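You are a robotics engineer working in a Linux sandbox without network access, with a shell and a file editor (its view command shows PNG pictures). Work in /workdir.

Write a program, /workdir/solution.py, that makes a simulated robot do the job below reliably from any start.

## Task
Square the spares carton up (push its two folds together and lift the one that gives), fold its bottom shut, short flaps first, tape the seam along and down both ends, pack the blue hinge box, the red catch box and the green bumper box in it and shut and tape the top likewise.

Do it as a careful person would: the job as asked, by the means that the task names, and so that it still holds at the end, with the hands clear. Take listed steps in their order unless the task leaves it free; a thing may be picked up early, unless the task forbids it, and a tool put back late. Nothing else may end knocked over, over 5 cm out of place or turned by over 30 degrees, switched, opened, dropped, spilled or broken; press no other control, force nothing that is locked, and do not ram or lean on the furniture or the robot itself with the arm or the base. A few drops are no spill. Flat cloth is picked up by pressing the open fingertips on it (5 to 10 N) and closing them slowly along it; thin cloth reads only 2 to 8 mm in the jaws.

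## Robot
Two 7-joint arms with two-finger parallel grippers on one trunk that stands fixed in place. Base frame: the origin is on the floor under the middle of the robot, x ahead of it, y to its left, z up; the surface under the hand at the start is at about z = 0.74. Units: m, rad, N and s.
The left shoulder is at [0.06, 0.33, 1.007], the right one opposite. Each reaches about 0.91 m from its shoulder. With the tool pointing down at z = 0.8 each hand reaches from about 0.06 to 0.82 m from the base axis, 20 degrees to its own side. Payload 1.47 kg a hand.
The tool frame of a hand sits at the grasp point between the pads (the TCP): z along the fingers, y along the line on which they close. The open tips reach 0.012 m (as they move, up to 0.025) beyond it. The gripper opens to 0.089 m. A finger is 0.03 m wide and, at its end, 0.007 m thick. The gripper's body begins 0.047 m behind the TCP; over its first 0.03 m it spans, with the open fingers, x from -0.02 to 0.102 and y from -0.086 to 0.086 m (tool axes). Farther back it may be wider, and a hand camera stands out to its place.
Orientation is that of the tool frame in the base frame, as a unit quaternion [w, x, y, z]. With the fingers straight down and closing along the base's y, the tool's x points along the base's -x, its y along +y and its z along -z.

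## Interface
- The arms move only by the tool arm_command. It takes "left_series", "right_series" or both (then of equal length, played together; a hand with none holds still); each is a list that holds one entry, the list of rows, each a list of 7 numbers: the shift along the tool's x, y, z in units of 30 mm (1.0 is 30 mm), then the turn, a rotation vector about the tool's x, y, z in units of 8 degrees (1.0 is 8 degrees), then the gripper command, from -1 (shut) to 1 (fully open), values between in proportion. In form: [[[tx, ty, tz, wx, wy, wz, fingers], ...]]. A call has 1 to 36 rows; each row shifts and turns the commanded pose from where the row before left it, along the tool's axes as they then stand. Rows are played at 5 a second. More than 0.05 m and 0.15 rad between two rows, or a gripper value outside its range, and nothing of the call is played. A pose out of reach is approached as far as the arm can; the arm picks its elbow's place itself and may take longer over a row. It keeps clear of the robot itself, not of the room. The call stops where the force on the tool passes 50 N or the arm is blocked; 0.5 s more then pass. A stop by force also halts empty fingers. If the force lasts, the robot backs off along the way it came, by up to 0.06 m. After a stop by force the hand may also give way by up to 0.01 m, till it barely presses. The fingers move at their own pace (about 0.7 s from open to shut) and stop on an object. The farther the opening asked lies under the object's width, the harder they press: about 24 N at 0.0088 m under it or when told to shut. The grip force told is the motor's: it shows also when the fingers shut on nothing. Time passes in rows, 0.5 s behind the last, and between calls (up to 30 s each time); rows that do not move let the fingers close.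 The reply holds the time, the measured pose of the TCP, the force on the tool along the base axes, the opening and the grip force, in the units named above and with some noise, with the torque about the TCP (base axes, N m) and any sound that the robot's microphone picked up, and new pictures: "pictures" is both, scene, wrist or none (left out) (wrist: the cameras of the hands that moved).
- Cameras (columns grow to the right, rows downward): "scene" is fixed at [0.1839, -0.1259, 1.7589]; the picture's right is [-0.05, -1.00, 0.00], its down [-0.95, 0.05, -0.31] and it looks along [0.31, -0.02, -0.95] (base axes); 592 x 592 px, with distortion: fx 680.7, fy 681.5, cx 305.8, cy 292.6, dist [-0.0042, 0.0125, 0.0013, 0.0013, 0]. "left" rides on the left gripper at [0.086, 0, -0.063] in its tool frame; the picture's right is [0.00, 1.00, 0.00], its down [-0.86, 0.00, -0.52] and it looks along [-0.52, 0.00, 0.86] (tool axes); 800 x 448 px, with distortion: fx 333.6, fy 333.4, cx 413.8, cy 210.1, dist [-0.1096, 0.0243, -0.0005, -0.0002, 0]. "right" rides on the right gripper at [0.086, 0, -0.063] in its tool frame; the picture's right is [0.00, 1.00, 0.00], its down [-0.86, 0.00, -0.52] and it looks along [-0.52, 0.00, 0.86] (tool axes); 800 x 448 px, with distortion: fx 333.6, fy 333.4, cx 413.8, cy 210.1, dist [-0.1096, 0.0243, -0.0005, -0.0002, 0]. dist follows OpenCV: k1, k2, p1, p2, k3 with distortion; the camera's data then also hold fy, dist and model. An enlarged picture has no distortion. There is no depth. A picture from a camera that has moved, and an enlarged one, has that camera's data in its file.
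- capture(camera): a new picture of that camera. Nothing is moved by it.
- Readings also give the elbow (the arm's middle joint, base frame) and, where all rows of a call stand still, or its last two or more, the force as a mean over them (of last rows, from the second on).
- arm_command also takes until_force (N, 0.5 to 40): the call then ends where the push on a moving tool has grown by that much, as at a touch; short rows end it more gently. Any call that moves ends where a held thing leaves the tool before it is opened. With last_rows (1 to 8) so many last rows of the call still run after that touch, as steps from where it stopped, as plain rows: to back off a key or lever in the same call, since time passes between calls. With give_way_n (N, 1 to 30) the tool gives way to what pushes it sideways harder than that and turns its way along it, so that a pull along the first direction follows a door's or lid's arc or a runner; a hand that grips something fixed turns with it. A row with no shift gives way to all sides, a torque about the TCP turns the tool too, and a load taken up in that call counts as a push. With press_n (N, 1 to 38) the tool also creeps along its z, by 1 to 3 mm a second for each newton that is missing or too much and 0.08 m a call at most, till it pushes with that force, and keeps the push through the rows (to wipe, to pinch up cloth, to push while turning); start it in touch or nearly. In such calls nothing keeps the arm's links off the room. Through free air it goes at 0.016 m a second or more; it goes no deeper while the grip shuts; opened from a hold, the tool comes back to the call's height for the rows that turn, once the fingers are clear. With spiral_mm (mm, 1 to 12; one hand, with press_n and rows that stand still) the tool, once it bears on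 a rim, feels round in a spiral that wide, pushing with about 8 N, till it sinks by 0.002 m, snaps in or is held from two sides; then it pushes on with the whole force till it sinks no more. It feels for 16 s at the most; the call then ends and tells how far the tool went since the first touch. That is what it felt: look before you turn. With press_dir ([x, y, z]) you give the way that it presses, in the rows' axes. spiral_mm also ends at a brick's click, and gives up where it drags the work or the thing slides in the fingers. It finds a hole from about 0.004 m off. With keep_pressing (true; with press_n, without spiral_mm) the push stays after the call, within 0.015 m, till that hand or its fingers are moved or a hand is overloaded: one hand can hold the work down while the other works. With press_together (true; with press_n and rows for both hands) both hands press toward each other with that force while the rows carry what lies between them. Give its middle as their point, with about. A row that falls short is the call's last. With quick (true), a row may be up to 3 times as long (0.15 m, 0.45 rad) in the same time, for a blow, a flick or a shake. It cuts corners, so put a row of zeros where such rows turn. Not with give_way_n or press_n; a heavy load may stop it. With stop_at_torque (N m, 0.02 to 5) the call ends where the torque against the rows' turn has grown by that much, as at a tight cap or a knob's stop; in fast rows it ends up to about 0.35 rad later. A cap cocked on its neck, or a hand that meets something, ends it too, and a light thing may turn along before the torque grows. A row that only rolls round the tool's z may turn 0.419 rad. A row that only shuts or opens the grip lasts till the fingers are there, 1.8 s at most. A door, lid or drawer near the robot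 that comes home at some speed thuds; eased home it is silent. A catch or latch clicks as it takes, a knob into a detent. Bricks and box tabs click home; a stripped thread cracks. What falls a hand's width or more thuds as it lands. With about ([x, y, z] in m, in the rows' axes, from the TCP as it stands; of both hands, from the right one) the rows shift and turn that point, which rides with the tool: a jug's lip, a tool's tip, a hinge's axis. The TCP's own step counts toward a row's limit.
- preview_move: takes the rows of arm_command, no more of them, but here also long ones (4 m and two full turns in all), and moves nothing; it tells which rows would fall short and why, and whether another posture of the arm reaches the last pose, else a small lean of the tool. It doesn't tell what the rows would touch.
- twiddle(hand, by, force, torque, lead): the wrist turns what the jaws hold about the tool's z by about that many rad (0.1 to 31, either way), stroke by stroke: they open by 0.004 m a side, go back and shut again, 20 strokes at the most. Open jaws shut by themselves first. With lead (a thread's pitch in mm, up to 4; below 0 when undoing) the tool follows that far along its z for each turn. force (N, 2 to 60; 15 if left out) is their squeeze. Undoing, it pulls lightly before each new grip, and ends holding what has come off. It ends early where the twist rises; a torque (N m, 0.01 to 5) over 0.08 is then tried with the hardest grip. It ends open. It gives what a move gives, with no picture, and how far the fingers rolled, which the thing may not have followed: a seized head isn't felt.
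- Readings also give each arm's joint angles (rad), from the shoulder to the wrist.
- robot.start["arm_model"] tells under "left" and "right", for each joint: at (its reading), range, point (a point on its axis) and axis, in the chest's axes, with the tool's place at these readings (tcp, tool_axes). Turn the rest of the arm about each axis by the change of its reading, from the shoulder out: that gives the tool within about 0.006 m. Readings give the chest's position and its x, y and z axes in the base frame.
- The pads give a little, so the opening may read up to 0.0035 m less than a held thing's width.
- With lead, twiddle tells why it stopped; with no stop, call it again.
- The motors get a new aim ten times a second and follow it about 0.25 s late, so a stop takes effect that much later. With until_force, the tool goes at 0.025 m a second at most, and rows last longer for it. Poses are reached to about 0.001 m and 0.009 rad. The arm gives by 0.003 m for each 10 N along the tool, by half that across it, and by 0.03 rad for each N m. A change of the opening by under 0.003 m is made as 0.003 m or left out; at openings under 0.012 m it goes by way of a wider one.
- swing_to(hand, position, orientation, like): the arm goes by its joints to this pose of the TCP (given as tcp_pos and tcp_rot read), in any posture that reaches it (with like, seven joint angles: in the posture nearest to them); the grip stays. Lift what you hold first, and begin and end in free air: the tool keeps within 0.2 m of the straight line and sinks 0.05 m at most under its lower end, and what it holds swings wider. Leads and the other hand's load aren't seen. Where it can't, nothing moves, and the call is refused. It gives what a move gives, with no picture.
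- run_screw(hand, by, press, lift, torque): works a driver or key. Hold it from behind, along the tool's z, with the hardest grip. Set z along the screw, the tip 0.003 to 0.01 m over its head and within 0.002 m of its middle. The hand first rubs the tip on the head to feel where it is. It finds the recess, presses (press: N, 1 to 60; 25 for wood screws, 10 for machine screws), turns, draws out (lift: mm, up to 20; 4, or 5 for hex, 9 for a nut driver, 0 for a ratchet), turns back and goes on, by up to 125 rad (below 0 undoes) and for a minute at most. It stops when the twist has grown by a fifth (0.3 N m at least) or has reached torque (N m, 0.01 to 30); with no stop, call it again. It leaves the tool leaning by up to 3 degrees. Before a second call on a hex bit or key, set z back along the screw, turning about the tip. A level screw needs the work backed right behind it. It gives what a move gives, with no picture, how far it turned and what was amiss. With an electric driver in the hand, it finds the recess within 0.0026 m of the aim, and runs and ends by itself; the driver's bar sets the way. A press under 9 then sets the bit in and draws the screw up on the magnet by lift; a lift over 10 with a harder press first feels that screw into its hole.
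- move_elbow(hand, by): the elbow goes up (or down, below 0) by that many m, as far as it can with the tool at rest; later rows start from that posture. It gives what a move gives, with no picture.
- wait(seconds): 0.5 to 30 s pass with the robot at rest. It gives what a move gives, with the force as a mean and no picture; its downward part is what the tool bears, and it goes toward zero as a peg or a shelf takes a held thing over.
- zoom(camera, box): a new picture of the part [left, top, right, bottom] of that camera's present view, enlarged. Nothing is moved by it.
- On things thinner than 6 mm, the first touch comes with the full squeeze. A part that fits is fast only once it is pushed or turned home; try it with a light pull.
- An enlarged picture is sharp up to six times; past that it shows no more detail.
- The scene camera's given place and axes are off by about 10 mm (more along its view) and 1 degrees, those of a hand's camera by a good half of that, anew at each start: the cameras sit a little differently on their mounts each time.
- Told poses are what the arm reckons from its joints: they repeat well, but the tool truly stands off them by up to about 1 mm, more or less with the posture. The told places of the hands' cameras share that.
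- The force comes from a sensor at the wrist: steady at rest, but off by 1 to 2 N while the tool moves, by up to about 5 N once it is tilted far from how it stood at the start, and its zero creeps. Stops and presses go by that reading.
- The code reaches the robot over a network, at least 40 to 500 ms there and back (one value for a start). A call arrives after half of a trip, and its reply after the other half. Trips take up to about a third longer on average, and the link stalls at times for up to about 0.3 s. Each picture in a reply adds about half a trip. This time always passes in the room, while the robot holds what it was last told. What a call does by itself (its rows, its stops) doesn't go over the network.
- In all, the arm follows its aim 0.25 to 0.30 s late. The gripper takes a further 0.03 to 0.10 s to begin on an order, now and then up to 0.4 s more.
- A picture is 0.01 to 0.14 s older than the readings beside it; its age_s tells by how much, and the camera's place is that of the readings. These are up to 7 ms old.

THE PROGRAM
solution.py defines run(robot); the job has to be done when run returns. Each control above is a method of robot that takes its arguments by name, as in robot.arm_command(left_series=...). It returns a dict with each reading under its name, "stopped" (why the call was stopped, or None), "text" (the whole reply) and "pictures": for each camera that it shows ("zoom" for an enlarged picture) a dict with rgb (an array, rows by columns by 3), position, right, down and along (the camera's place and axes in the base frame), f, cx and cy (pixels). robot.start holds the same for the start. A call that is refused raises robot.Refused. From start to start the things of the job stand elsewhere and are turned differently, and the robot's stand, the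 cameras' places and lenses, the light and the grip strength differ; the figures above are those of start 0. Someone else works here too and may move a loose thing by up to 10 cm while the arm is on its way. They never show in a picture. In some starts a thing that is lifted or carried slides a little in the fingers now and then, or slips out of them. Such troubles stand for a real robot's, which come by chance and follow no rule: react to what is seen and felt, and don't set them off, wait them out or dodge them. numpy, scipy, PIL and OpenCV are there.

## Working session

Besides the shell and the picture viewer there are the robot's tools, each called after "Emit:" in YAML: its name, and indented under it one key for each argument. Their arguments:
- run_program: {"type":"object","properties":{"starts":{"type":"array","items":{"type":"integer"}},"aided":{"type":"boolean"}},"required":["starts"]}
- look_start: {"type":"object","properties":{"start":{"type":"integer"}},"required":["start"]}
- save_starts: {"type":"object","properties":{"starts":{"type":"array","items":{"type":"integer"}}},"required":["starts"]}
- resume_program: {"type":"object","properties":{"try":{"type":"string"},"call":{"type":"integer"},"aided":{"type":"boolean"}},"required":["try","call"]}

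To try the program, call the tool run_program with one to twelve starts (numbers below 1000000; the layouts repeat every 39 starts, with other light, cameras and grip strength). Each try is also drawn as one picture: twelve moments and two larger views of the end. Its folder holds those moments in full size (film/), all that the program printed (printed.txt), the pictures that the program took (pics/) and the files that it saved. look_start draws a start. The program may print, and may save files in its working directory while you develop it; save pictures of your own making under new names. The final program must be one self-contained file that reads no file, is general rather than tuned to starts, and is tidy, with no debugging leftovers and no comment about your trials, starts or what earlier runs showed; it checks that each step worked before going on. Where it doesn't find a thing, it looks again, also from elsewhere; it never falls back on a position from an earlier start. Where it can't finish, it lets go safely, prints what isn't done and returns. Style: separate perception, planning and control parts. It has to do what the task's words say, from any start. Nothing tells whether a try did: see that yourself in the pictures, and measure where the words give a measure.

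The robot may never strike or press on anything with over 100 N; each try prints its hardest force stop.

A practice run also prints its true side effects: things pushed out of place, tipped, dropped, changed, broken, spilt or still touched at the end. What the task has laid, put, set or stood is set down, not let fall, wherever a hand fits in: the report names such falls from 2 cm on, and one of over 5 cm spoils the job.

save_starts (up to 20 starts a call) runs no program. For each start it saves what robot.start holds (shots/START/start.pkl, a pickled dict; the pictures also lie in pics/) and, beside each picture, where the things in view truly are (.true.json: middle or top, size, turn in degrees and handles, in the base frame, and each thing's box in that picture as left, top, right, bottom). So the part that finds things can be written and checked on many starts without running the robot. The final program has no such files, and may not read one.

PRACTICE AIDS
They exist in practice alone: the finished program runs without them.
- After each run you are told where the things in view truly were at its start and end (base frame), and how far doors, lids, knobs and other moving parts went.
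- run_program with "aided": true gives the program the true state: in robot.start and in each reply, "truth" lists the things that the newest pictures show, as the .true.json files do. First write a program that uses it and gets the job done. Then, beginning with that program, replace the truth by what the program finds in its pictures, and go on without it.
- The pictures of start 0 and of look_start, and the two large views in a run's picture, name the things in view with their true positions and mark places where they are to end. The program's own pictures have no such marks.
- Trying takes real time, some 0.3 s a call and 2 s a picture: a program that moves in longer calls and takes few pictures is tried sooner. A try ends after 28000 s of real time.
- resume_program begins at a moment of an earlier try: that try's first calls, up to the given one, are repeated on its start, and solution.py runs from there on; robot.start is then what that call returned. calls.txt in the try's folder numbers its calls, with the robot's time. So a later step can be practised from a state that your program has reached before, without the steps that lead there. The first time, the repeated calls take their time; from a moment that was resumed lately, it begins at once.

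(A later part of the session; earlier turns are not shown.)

View /workdir/out/m.png

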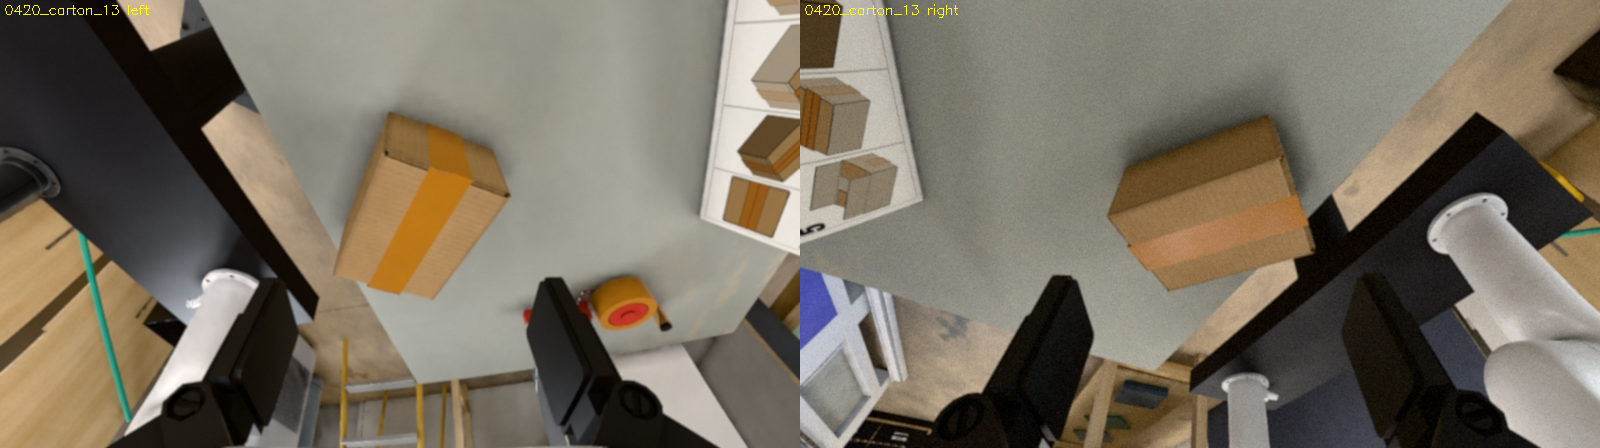

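```bash
cd /workdir; ls; ls prog tools; wc -l prog/*
```

```text
__pycache__
exp
out
pics
prog
runs
shots
solution.py
src
start0
tools
prog:
dev.py
p0_base.py
p2_planning.py
p3_control.py
p4_job.py

tools:
P.py
b.sh
g.py
hand.py
inhand.py
k0.py
l.sh
lg.sh
lk.py
lq.sh
m.py
mk.py
opt1.py
rect.py
s.sh
t1.py
t2.py
t3.py
  142 prog/dev.py
  229 prog/p0_base.py
  366 prog/p2_planning.py
  179 prog/p3_control.py
  400 prog/p4_job.py
 1316 total
```

```bash
cd /workdir; cat prog/p0_base.py
```

```text
"""Squares a flat carton up, shuts and tapes its bottom, packs three boxes and shuts and tapes its top.

The parts of this file: geometry and the shapes of things, perception (the two hand cameras),
planning (poses and paths), control (the arms), and the job itself.
"""
import math
import re
from dataclasses import dataclass, field, replace
from functools import partial
from math import cos, pi, radians as rad, sin

import cv2
import numpy as np
from scipy.spatial.transform import Rotation


class Failure(Exception):
    """A step could not be done."""


# ======================================================================================
# Geometry
# ======================================================================================

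X, Y, Z = np.eye(3)
HANDS = ("left", "right")
SIDE = {"left": -1, "right": 1}  # the end or side of the carton at which each hand works
TABLE = 0.74


def norm(v):
    return float(np.linalg.norm(v))


def unit(v):
    return np.asarray(v, float) / norm(v)


def level(heading):
    """The horizontal unit vector with this heading."""
    return np.array([cos(heading), sin(heading), 0.0])


def on_table(xy, height=0.0):
    return np.array([xy[0], xy[1], TABLE + height])


def wrap(angle, period=2 * pi):
    return (angle + period / 2) % period - period / 2


def rotation(vector):
    return cv2.Rodrigues(np.asarray(vector, float))[0]


def rotation_vector(matrix):
    return Rotation.from_matrix(matrix).as_rotvec()


def frame(z, x):
    """Axes with this z, and with x as near as can be to the one given."""
    z = unit(z)
    x = unit(x - z * (x @ z))
    return np.column_stack([x, np.cross(z, x), z])


def leaning(ahead, lean, camera=None):
    """Axes of a hand that points down, its tips leading toward `ahead`; the camera trails unless told."""
    return frame(ahead * sin(lean) - Z * cos(lean), -ahead if camera is None else camera)


@dataclass(frozen=True)
class Pose:
    """Place and axes of a TCP, and the opening of the jaws (None: as they are)."""
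    p: np.ndarray
    R: np.ndarray
    gap: float = None

    def moved(self, shift):
        return replace(self, p=self.p + shift)

    def backed(self, distance):
        return self.moved(-self.R[:, 2] * distance)

    def at_height(self, z):
        return self.moved(Z * (z - self.p[2]))

    def opened(self, gap):
        return replace(self, gap=gap)


# ======================================================================================
# Shapes of the hand and of the things
# ======================================================================================

OPEN, SHUT = 0.0887, 0.0
FINGER_HALF_WIDTH = 0.0155
FINGER_THICKNESS = 0.0075
CAMERA_PLACE = np.array([0.086, 0.0, -0.063])
CAMERA_PITCH = rad(31)


def tip_reach(gap):
    """How far the fingertips stand beyond the TCP; they swing on links as the jaws open."""
    return math.sqrt(0.055 ** 2 - (gap / 2 - 0.0082) ** 2) - 0.030


def fingertips_at(point, axes, gap, x=0.0, y=0.0):
    """The pose that puts the spot (x, y) of the plane of the fingertips at `point`."""
    return Pose(point - axes @ [x, y, tip_reach(gap)], axes, gap)


@dataclass(frozen=True)
class Block:
    """A cuboid: its middle, its axes as columns and its half sizes."""
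    middle: np.ndarray
    axes: np.ndarray
    half: np.ndarray


CARD = 0.0035
LENGTH, WIDTH = 0.200, 0.140  # inside the carton
LONG_WALL, SHORT_WALL = 0.101, 0.094  # heights, from crease to crease
FLAP = 0.071
FLAP_INSET = 0.004
LYING, BOTTOM_UP, UPRIGHT = "lying", "bottom up", "upright"
LONG_FLAPS, SHORT_FLAPS = {"left": 0, "right": 2}, {"left": 3, "right": 1}  # the walls, by the hand that folds them


@dataclass(frozen=True)
class Carton:
    """The carton. `xy` is its axis when it stands, and the middle of its lowest wall when it lies.

    `corner` is the angle at its folds (near 0: flat). `flaps` holds the angles (0: open, pi/2: shut)
    of the four flaps at its upper end, or the end left of `heading` when it lies, then of the other four.
    """
    stance: str
    xy: np.ndarray
    heading: float
    corner: float = pi / 2
    flaps: np.ndarray = field(default_factory=lambda: np.zeros(8))

    @property
    def along(self):
        return level(self.heading)

    @property
    def across(self):
        return level(self.heading + pi / 2)

    @property
    def middle(self):
        if self.stance == LYING:
            slant = self.along * cos(self.corner) + Z * sin(self.corner)
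            return on_table(self.xy, CARD) + slant * WIDTH / 2
        return on_table(self.xy, LONG_WALL / 2 + (FLAP if self.stance == BOTTOM_UP else CARD / 2))

    @property
    def top(self):
        """The middle of the upper face of the standing carton, once that is shut."""
        return self.middle + Z * (LONG_WALL + CARD) / 2

    def parameters(self):
        return np.r_[self.xy, self.heading, self.corner, self.flaps]

    def with_parameters(self, v):
        return replace(self, xy=v[:2], heading=v[2], corner=v[3], flaps=v[4:])

    def walls(self):
        """The four walls, with axes that run round the carton, outward and toward its upper end."""
        along = self.along
        inward, axis = (Z, self.across) if self.stance == LYING else (self.across, Z)
        slant = along * cos(self.corner) + inward * sin(self.corner)
        end = along * sin(self.corner) - inward * cos(self.corner)
        return [Block(self.middle + offset + outward * CARD / 2, np.column_stack([run, outward, axis]),
                      np.array([length, CARD, height]) / 2)
                for offset, run, outward, length, height in ((-slant * WIDTH / 2, along, -inward, LENGTH, LONG_WALL),
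                                                             (along * LENGTH / 2, slant, end, WIDTH, SHORT_WALL),
                                                             (slant * WIDTH / 2, along, inward, LENGTH, LONG_WALL),
                                                             (-along * LENGTH / 2, slant, -end, WIDTH, SHORT_WALL))]

    def blocks(self):
        walls = self.walls()
        return walls + [flap_of(wall, angle, end) for end, angles in ((1, self.flaps[:4]), (-1, self.flaps[4:]))
                        for wall, angle in zip(walls, angles)]


def flap_of(wall, angle, end=1):
    """The flap at one end of a wall, with axes along its crease, out of its face and toward its free edge."""
    run, outward, axis = wall.axes.T
    way, face = end * axis * cos(angle) - outward * sin(angle), outward * cos(angle) + end * axis * sin(angle)
    return Block(wall.middle + end * axis * wall.half[2] + way * FLAP / 2, np.column_stack([run, face, way]),
                 np.array([wall.half[0] - FLAP_INSET, CARD / 2, FLAP / 2]))


BOX_SIZES = {"blue": (0.095, 0.052, 0.036), "red": (0.075, 0.048, 0.038), "green": (0.060, 0.040, 0.028)}


@dataclass(frozen=True)
class Box:
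    """A box on the table; `size` is its length (along `heading`), width and height as it lies."""
    colour: str
    xy: np.ndarray
    heading: float
    size: tuple

    def parameters(self):
        return np.r_[self.xy, self.heading]

    def with_parameters(self, v):
        return replace(self, xy=v[:2], heading=v[2])

    def blocks(self):
        return [Block(on_table(self.xy, self.size[2] / 2), rotation(Z * self.heading), np.array(self.size) / 2)]


# The tape gun's own axes: x from the handle to the nose, z along the roller, origin in its middle.
GUN_HALF_THICKNESS = 0.029
GUN_ROLLER = np.array([0.1415, -0.0505, 0.0])
GUN_GRIP = np.array([-0.058, -0.017, 0.003])
GUN_HANDLE_WIDTH = 0.022
ROLLER_RADIUS = 0.012


@dataclass(frozen=True)
class Gun:
    """The tape gun as it lies on its side."""
    xy: np.ndarray
    heading: float
```

```bash
cd /workdir; cat prog/p2_planning.py
```

```text
# ======================================================================================
# Planning: the arms' kinematics
# ======================================================================================

USUAL_POSTURE = np.array([0.0, 0.3, 0.0, 1.6, 0.0, 1.2, 0.0])


class ArmModel:
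    """Tells which poses an arm reaches, and which way round its wrist has to turn to get there."""

    def __init__(self, start, hand):
        data = start["arm_model"][hand]
        origin, chest = np.array(start["chest position"]), np.array(start["chest axes"])
        self.zero = np.array(data["at"])
        self.low, self.high = np.array(data["range"]).T
        self.points = origin + np.array(data["point"]) @ chest
        self.axes = np.array([unit(axis) for axis in data["axis"]]) @ chest
        x, _, z = np.array(data["tool_axes"]) @ chest
        self.tool = Pose(origin + np.array(data["tcp"]) @ chest, frame(z, x))
        self.shoulder = self.points[0]

    def chain(self, joints):
        """The tool's pose, and a point on each joint's axis and that axis."""
        turn, shift = np.eye(3), np.zeros(3)
        points, axes = np.empty((7, 3)), np.empty((7, 3))
        for i, angle in enumerate(joints - self.zero):
            points[i], axes[i] = turn @ self.points[i] + shift, turn @ self.axes[i]
            step = rotation(axes[i] * angle)
            turn, shift = step @ turn, step @ (shift - points[i]) + points[i]
        return Pose(turn @ self.tool.p + shift, turn @ self.tool.R), points, axes

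    def solve(self, goal, joints, rounds=50):
        """The joint angles for `goal` that are found from `joints`, elbow high, and the error that is left."""
        for i in range(rounds):
            tool, points, axes = self.chain(joints)
            error = np.r_[goal.p - tool.p, 0.3 * rotation_vector(goal.R @ tool.R.T)]
            jacobian = np.vstack([np.cross(axes, tool.p - points).T, 0.3 * axes.T])
            inverse = jacobian.T @ np.linalg.inv(jacobian @ jacobian.T + 1e-4 * np.eye(6))
            step = inverse @ error * min(1.0, 0.1 / (norm(error) + 1e-9))
            if i < 0.7 * rounds:
                wish = np.maximum(0, self.low + 0.4 - joints) - np.maximum(0, joints - self.high + 0.4)
                wish[:3] += 0.5 * np.cross(axes[:3], points[3] - points[:3])[:, 2]
                step += wish - inverse @ jacobian @ wish
            joints = np.clip(joints + step * min(1.0, 0.4 / (abs(step).max() + 1e-9)), self.low, self.high)
        return joints, norm(error)

    def posture(self, goal, near=USUAL_POSTURE):
        """The best joint angles for `goal` near the given ones, and the error that is left."""
        def cost(solution):
            joints, error = solution
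            leeway = min(0.3, (joints - self.low).min(), (self.high - joints).min())
            return 1000 * error + abs(joints - near) @ [1, 1, 1, 1, 0.7, 0.5, 0.2] - 5 * leeway
        return min((self.solve(goal, np.r_[near[:4], np.clip(near[4] + roll, -3, 3), near[5], twist])
                    for roll in (0, 1.5, -1.5) for twist in (-2, 0, 2)), key=cost)

    def reaches(self, goal, leeway=0.025):
        """Whether `goal` is in reach, with some length of arm and some turn of the joints to spare."""
        joints, error = self.posture(goal.moved(unit(goal.p - self.shoulder) * leeway))
        return error < 1e-3 and min((joints - self.low).min(), (self.high - joints).min()) > 0.15

    def transit(self, joints, start, goal):
        """Rows along the straight line to `goal`, turned as the joints would turn the tool."""
        change = self.posture(goal, joints)[0] - joints
        count = 2
        while True:
            shares = np.arange(1, count) / count
            rows = [Pose(start.p + (goal.p - start.p) * s, self.chain(joints + change * s)[0].R, goal.gap)
                    for s in shares] + [goal]
            turns = [norm(rotation_vector(a.R.T @ b.R)) for a, b in zip([start] + rows, rows)]
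            if norm(goal.p - start.p) / count < 0.045 and max(turns) < 0.14:
                return rows
            if count > 100:
                return None
            count += 1 + count // 6


# ======================================================================================
# Planning: where the work is done, and where to look from
# ======================================================================================

# The carton's places: at each of them both arms reach all that they have to do there.
FLAT_CORNER = rad(2)
FOR_SQUARING = Carton(LYING, np.array([0.53, -0.03]), rad(-115), FLAT_CORNER)
FOR_TURNING = Carton(LYING, np.array([0.50, -0.06]), rad(-102))
FOR_TAPING = Carton(BOTTOM_UP, np.array([0.44, -0.18]), rad(-127))
LOOK_BEARING = {"left": rad(75), "right": rad(-60)}


def look_pose(target, bearing, out, up):
    """The pose whose camera, `out` from the target toward `bearing` and `up` above it, looks at it."""
    axes = leaning(-level(bearing), math.atan2(out, up) - CAMERA_PITCH)
    return Pose(target + level(bearing) * out + Z * up - axes @ CAMERA_PLACE, axes, OPEN)


def looks_at(target, turn=0.0, out=0.27, up=0.33):
    """Poses for both hands to look at something from either side; `turn` brings them round toward the robot."""
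    return {hand: look_pose(target, LOOK_BEARING[hand] - SIDE[hand] * turn, out, up) for hand in HANDS}


def overviews(ahead):
    """Poses from which the two cameras see the table from above, `ahead` of the robot."""
    return {hand: look_pose(on_table([ahead, y]), 0.0, 0.0, 0.48) for hand, y in (("left", 0.18), ("right", -0.33))}


# ======================================================================================
# Planning: the carton
# ======================================================================================

SQUEEZE_GAP, CLAMP_GAP, STRADDLE_GAP = 0.05, 0.06, 0.065
CLAMP_SLOPE = rad(35)


def drag_path(carton, goal):
    """Each hand's waypoints for sliding the flat carton to `goal` under its shut fingertips."""
    turn = wrap(goal.heading - carton.heading)
    skew = -pi / 2 - turn / 2 - carton.heading  # keeps the hands side by side all the way
    spread = 1 / max(abs(cos(skew)) / 0.14, abs(sin(skew)) / 0.10)
    stages = [(carton.middle, carton.heading)]
    stages += [(goal.middle, carton.heading + turn * s) for s in np.linspace(0, 1, 2 + int(abs(turn) / rad(10)))]
    paths = {}
    for hand in HANDS:
        axes = leaning(level(SIDE[hand] * rad(25)), rad(22), level(-SIDE[hand] * rad(20)))
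        paths[hand] = [fingertips_at(middle + level(heading + skew) * SIDE[hand] * spread + Z * 0.012, axes, SHUT)
                       for middle, heading in stages]
    return paths


def at_fold(carton, hand, lean, distance=0.0):
    """The hand behind its fold of the lying carton, the heels of its fingertips on the table.

    The lean sets how high the leading edges of the fingertips are.
    """
    inward = -SIDE[hand] * carton.along
    fold = on_table(carton.xy) - inward * (LENGTH / 2 + (WIDTH if hand == "right" else 0.0))
    edge = fold - inward * distance + Z * 2 * FINGER_HALF_WIDTH * sin(lean)
    return fingertips_at(edge, leaning(inward, lean), SQUEEZE_GAP, x=-FINGER_HALF_WIDTH)


def lifted_fold(carton, corner):
    """Where the fold that gives is when the carton has opened to the angle `corner`."""
    return on_table(carton.xy, CARD) + carton.along * (LENGTH / 2 + WIDTH * cos(corner)) + Z * WIDTH * sin(corner)


def lift_path(carton, touching, squeeze, corners):
    """Each hand's waypoints, from the poses where they touch the folds; `squeeze` eases as the carton opens."""
    paths = {hand: [] for hand in HANDS}
    for corner in corners:
        share = np.interp(corner, np.radians([4, 7, 10, 15, 25, 40]), [1.0, 0.9, 0.73, 0.45, 0.23, 0.08])
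        below_fold = np.interp(corner, np.radians([25, 50]), [0.0, 0.004])
        rise = lifted_fold(carton, corner) - lifted_fold(carton, FLAT_CORNER) - Z * below_fold
        paths["left"].append(touching["left"].moved(carton.along * squeeze * share))
        paths["right"].append(touching["right"].moved(rise - carton.along * squeeze * share))
    return paths


def backstop(carton, corner):
    """The left hand at the foot of its end wall, leaning back so that the wall can come over."""
    lean, lift = rad(35), 0.002
    height = 2 * FINGER_HALF_WIDTH * sin(lean) + lift
    inward = min(0.013, (height * cos(corner) - CARD) / sin(corner)) if corner > rad(45) else 0.013
    return at_fold(carton, "left", lean, -inward).moved(Z * lift)


def straddle(carton, corner, pressing):
    """The right hand astride the lifted fold: one finger behind the end wall, the other over the upper wall."""
    lean = rad(25)
    axes = leaning(-carton.along, lean, carton.across)
    depth = STRADDLE_GAP * sin(lean) + pressing
    tip = (lifted_fold(carton, corner) + (carton.along + Z) * CARD
           - Z * depth - carton.along * depth * min(math.tan(lean), 1 / math.tan(corner)))
    return fingertips_at(tip, axes, STRADDLE_GAP, y=math.copysign(STRADDLE_GAP / 2, axes[:, 1] @ carton.along))


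def clamp(middle, heading, roll, spread=0.0):
    """Both hands with their fingertips on the end walls, or `spread` away; they turn the carton by `roll`."""
    up = Z * cos(roll) + level(heading + pi / 2) * sin(roll)
    poses = {}
    for hand in HANDS:
        outward = SIDE[hand] * level(heading)
        axes = frame(-outward * cos(CLAMP_SLOPE) - up * sin(CLAMP_SLOPE), -up)
        poses[hand] = fingertips_at(middle + outward * (LENGTH / 2 + CARD + spread), axes, CLAMP_GAP,
                                    x=-FINGER_HALF_WIDTH)
    return poses


def carry_path(carton, goal, rolls, spread):
    """Each hand's waypoints for taking the clamped carton to just above `goal`, rolling from one angle to the other."""
    turn = wrap(goal.heading - carton.heading)
    height = 0.16 if rolls[0] != rolls[1] else carton.middle[2] - TABLE + 0.015
    stages = [clamp(on_table(carton.xy + (goal.xy - carton.xy) * s, height), carton.heading + turn * s,
                    rolls[0] + (rolls[1] - rolls[0]) * s, spread) for s in np.linspace(0, 1, 13)]
    return together(stages + [clamp(goal.middle + Z * 0.008, goal.heading, rolls[1], spread)])


def on_flap(wall, angle, radius, axes, side=1):
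    """Shut fingertips on the outer (1) or inner (-1) side of a wall's upper flap, `radius` from the crease."""
    flap = flap_of(wall, angle)
    _, face, way = flap.axes.T
    clear = CARD / 2 + FINGER_HALF_WIDTH * abs(face @ axes[:, 0]) + FINGER_THICKNESS * abs(face @ axes[:, 1])
    return fingertips_at(flap.middle + way * (radius - FLAP / 2) + face * side * clear, axes, SHUT)


def on_short_flaps(carton, angle):
    walls = {hand: carton.walls()[i] for hand, i in SHORT_FLAPS.items()}
    return {hand: on_flap(wall, angle, 0.052, leaning(-wall.axes[:, 1], rad(20))) for hand, wall in walls.items()}


def on_long_flaps(carton, angle, radius=0.05):
    walls = {hand: carton.walls()[i] for hand, i in LONG_FLAPS.items()}
    return {hand: on_flap(wall, angle, radius, leaning(-wall.axes[:, 1], rad(40), -carton.along))
            for hand, wall in walls.items()}


def inside_long_flaps(carton, angle):
    walls = {hand: carton.walls()[i] for hand, i in LONG_FLAPS.items()}
    return {hand: on_flap(wall, angle, 0.056, leaning(-wall.axes[:, 1], rad(22), -carton.along), side=-1)
            for hand, wall in walls.items()}


def sweep(poses_at, start, end):
    """Each hand's path through the poses that belong to the angles from `start` to `end`."""
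    return together([poses_at(angle) for angle in np.linspace(start, end, 2 + int(abs(end - start) / rad(12)))])


def together(stages):
    """Each hand's path through a list of poses for both."""
    return {hand: [stage[hand] for stage in stages] for hand in stages[0]}


def shifted(poses, shift):
    return {hand: pose.moved(shift) for hand, pose in poses.items()}


# ======================================================================================
# Planning: the tape gun
# ======================================================================================

# The hand in the gun's axes. It leans so that the handle rests against its body and the gun cannot droop.
GUN_HOLD = Pose(GUN_GRIP, leaning(X, rad(47), X))


def gun_grasp(gun, hold=GUN_HOLD):
    axes = rotation(Z * gun.heading)
    return Pose(on_table(gun.xy, GUN_HALF_THICKNESS) + axes @ hold.p, axes @ hold.R)


def taping_pose(carton, hold, along, up, tilt, across=0.0):
    """The hand's pose with the roller `along` the seam and `up` from its middle; the handle leads by `tilt`."""
    nose = -Z * cos(tilt) - carton.along * sin(tilt)
    axes = frame(carton.across, nose)
    roller = carton.top + carton.along * along + carton.across * across + Z * up
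    return Pose(roller + axes @ (hold.p - GUN_ROLLER), axes @ hold.R)


def carrying_pose(carton):
    """The hand's pose with the gun hanging nose down between its place and the carton, and higher than that."""
    return taping_pose(carton, GUN_HOLD, 0.20, 0.07, rad(20), 0.09)


# ======================================================================================
# Planning: the boxes
# ======================================================================================

GRIP_DEPTH = 0.013
PACKING_LEAN = rad(9)  # keeps the camera clear of the carton's side
FINGER_ROOM = 0.008
HOVER = 0.10  # the height above a grasp from which the hand takes a last look
# Where each box goes along the carton, and how far the hand rolls to keep its knuckles off the end wall.
PACKING = {"blue": (-0.060, rad(22)), "red": (0.062, rad(-22)), "green": (0.002, 0.0)}


@dataclass(frozen=True)
class Grasp:
    """A way to take a box: the hand, the turn of its camera from the box's length, and its lean."""
    hand: str
    turn: float
    lean: float

    def width(self, box):
        return box.size[1 if abs(sin(self.turn)) < 0.5 else 0]

    def pose(self, box):
        ahead = level(box.heading + self.turn)
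        tips = on_table(box.xy, box.size[2] - GRIP_DEPTH)
        pose = fingertips_at(tips, leaning(ahead, self.lean, ahead), self.width(box))
        return pose.opened(min(self.width(box) + 2 * FINGER_ROOM, OPEN))


def distance_to_box(point, box):
    offset = abs(rotation(Z * box.heading)[:2, :2].T @ (point[:2] - box.xy))
    return norm(np.maximum(offset - np.array(box.size[:2]) / 2, 0))


def finger_clearance(grasp, box, others):
    """How near the open fingers come to the other boxes."""
    pose = grasp.pose(box)
    ahead = level(box.heading + grasp.turn)
    corners = [on_table(box.xy) + pose.R[:, 1] * side * (pose.gap / 2 + 0.02) + ahead * x
               for side in (-1, 1) for x in (FINGER_HALF_WIDTH, 0.0, -FINGER_HALF_WIDTH - 0.03 * sin(grasp.lean))]
    return min((distance_to_box(corner, other) for corner in corners for other in others), default=1.0)


def choose_grasp(box, others, models, hands, leans, turns=(0.0, pi, pi / 2, -pi / 2)):
    """The most upright grasp that is in reach and has room for the fingers, or None."""
    def awkwardness(grasp):
        outward = unit(on_table(box.xy) - on_table(models[grasp.hand].shoulder))
        return grasp.lean + 0.1 * hands.index(grasp.hand) - 0.1 * level(box.heading + grasp.turn) @ outward
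    for grasp in sorted((Grasp(hand, turn, lean) for hand in hands for turn in turns for lean in leans), key=awkwardness):
        if grasp.width(box) < OPEN - 0.01 and finger_clearance(grasp, box, others) > 0.003 and all(
                models[grasp.hand].reaches(pose) for pose in (grasp.pose(box), grasp.pose(box).moved(Z * HOVER))):
            return grasp
    return None


def packing_grasp(box, others, models):
    return choose_grasp(box, others, models, ("left",), [PACKING_LEAN], (0.0, pi))


def moving_grasp(box, others, models):
    return choose_grasp(box, others, models, HANDS, np.radians([10, 25, 40]))


def in_the_way(box, carton):
    """Whether the box lies where the carton is to be slid and squared, or where the left hand works at it."""
    goal = FOR_SQUARING
    start = carton.middle if carton.stance == LYING and carton.corner < rad(15) else goal.middle
    discs = [(start + (goal.middle - start) * s, 0.222) for s in np.linspace(0, 1, 8)]
    discs += [(goal.middle - goal.along * distance, 0.065) for distance in (0.20, 0.25, 0.30)]
    return any(distance_to_box(middle, box) < radius for middle, radius in discs)


def parking(box, grasp, others, carton, models):
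    """The box at the nearest free place beside the work, where the left hand can take it later; or None."""
    places = [replace(box, xy=np.array([x, y]), heading=rad(10) - grasp.turn)
              for x in np.arange(0.39, 0.70, 0.015) for y in np.arange(0.15, 0.311, 0.02)]
    for place in sorted(places, key=lambda place: norm(place.xy - box.xy) - 2 * place.xy[1]):
        if (not in_the_way(place, carton) and all(norm(place.xy - other.xy) > 0.115 for other in others)
                and models[grasp.hand].reaches(grasp.pose(place))):
            return place
    return None


def pull_path(box, hand, models):
    """Where shut fingertips press on a far box, and where they draw it to."""
    outward = unit(on_table(box.xy) - on_table(models[hand].shoulder))
    start = fingertips_at(on_table(box.xy, box.size[2]) + outward * 0.004, leaning(outward, rad(50), outward), SHUT,
                          x=-FINGER_HALF_WIDTH)
    return start, start.moved(-outward * 0.15)


def packing_pose(carton, grasp, box):
    """The hand's pose when the box that it holds meets the carton's floor."""
    along, roll = PACKING[box.colour]
    placed = replace(box, xy=carton.xy + carton.along[:2] * along, heading=carton.heading + pi / 2 - grasp.turn)
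    pose = grasp.pose(placed).moved(Z * 2 * CARD)
    edge = on_table(placed.xy, 2 * CARD) + carton.along * math.copysign(box.size[1] / 2, roll)
    turn = rotation(carton.across * roll)
    return Pose(edge + turn @ (pose.p - edge), turn @ pose.R)


def spreading_pose(carton):
    """Shut fingertips between the two boxes at the carton's ends."""
    tips = on_table(carton.xy, 0.021) + carton.along * PACKING["green"][0]
    return fingertips_at(tips, leaning(carton.across, PACKING_LEAN, carton.across), SHUT)
```

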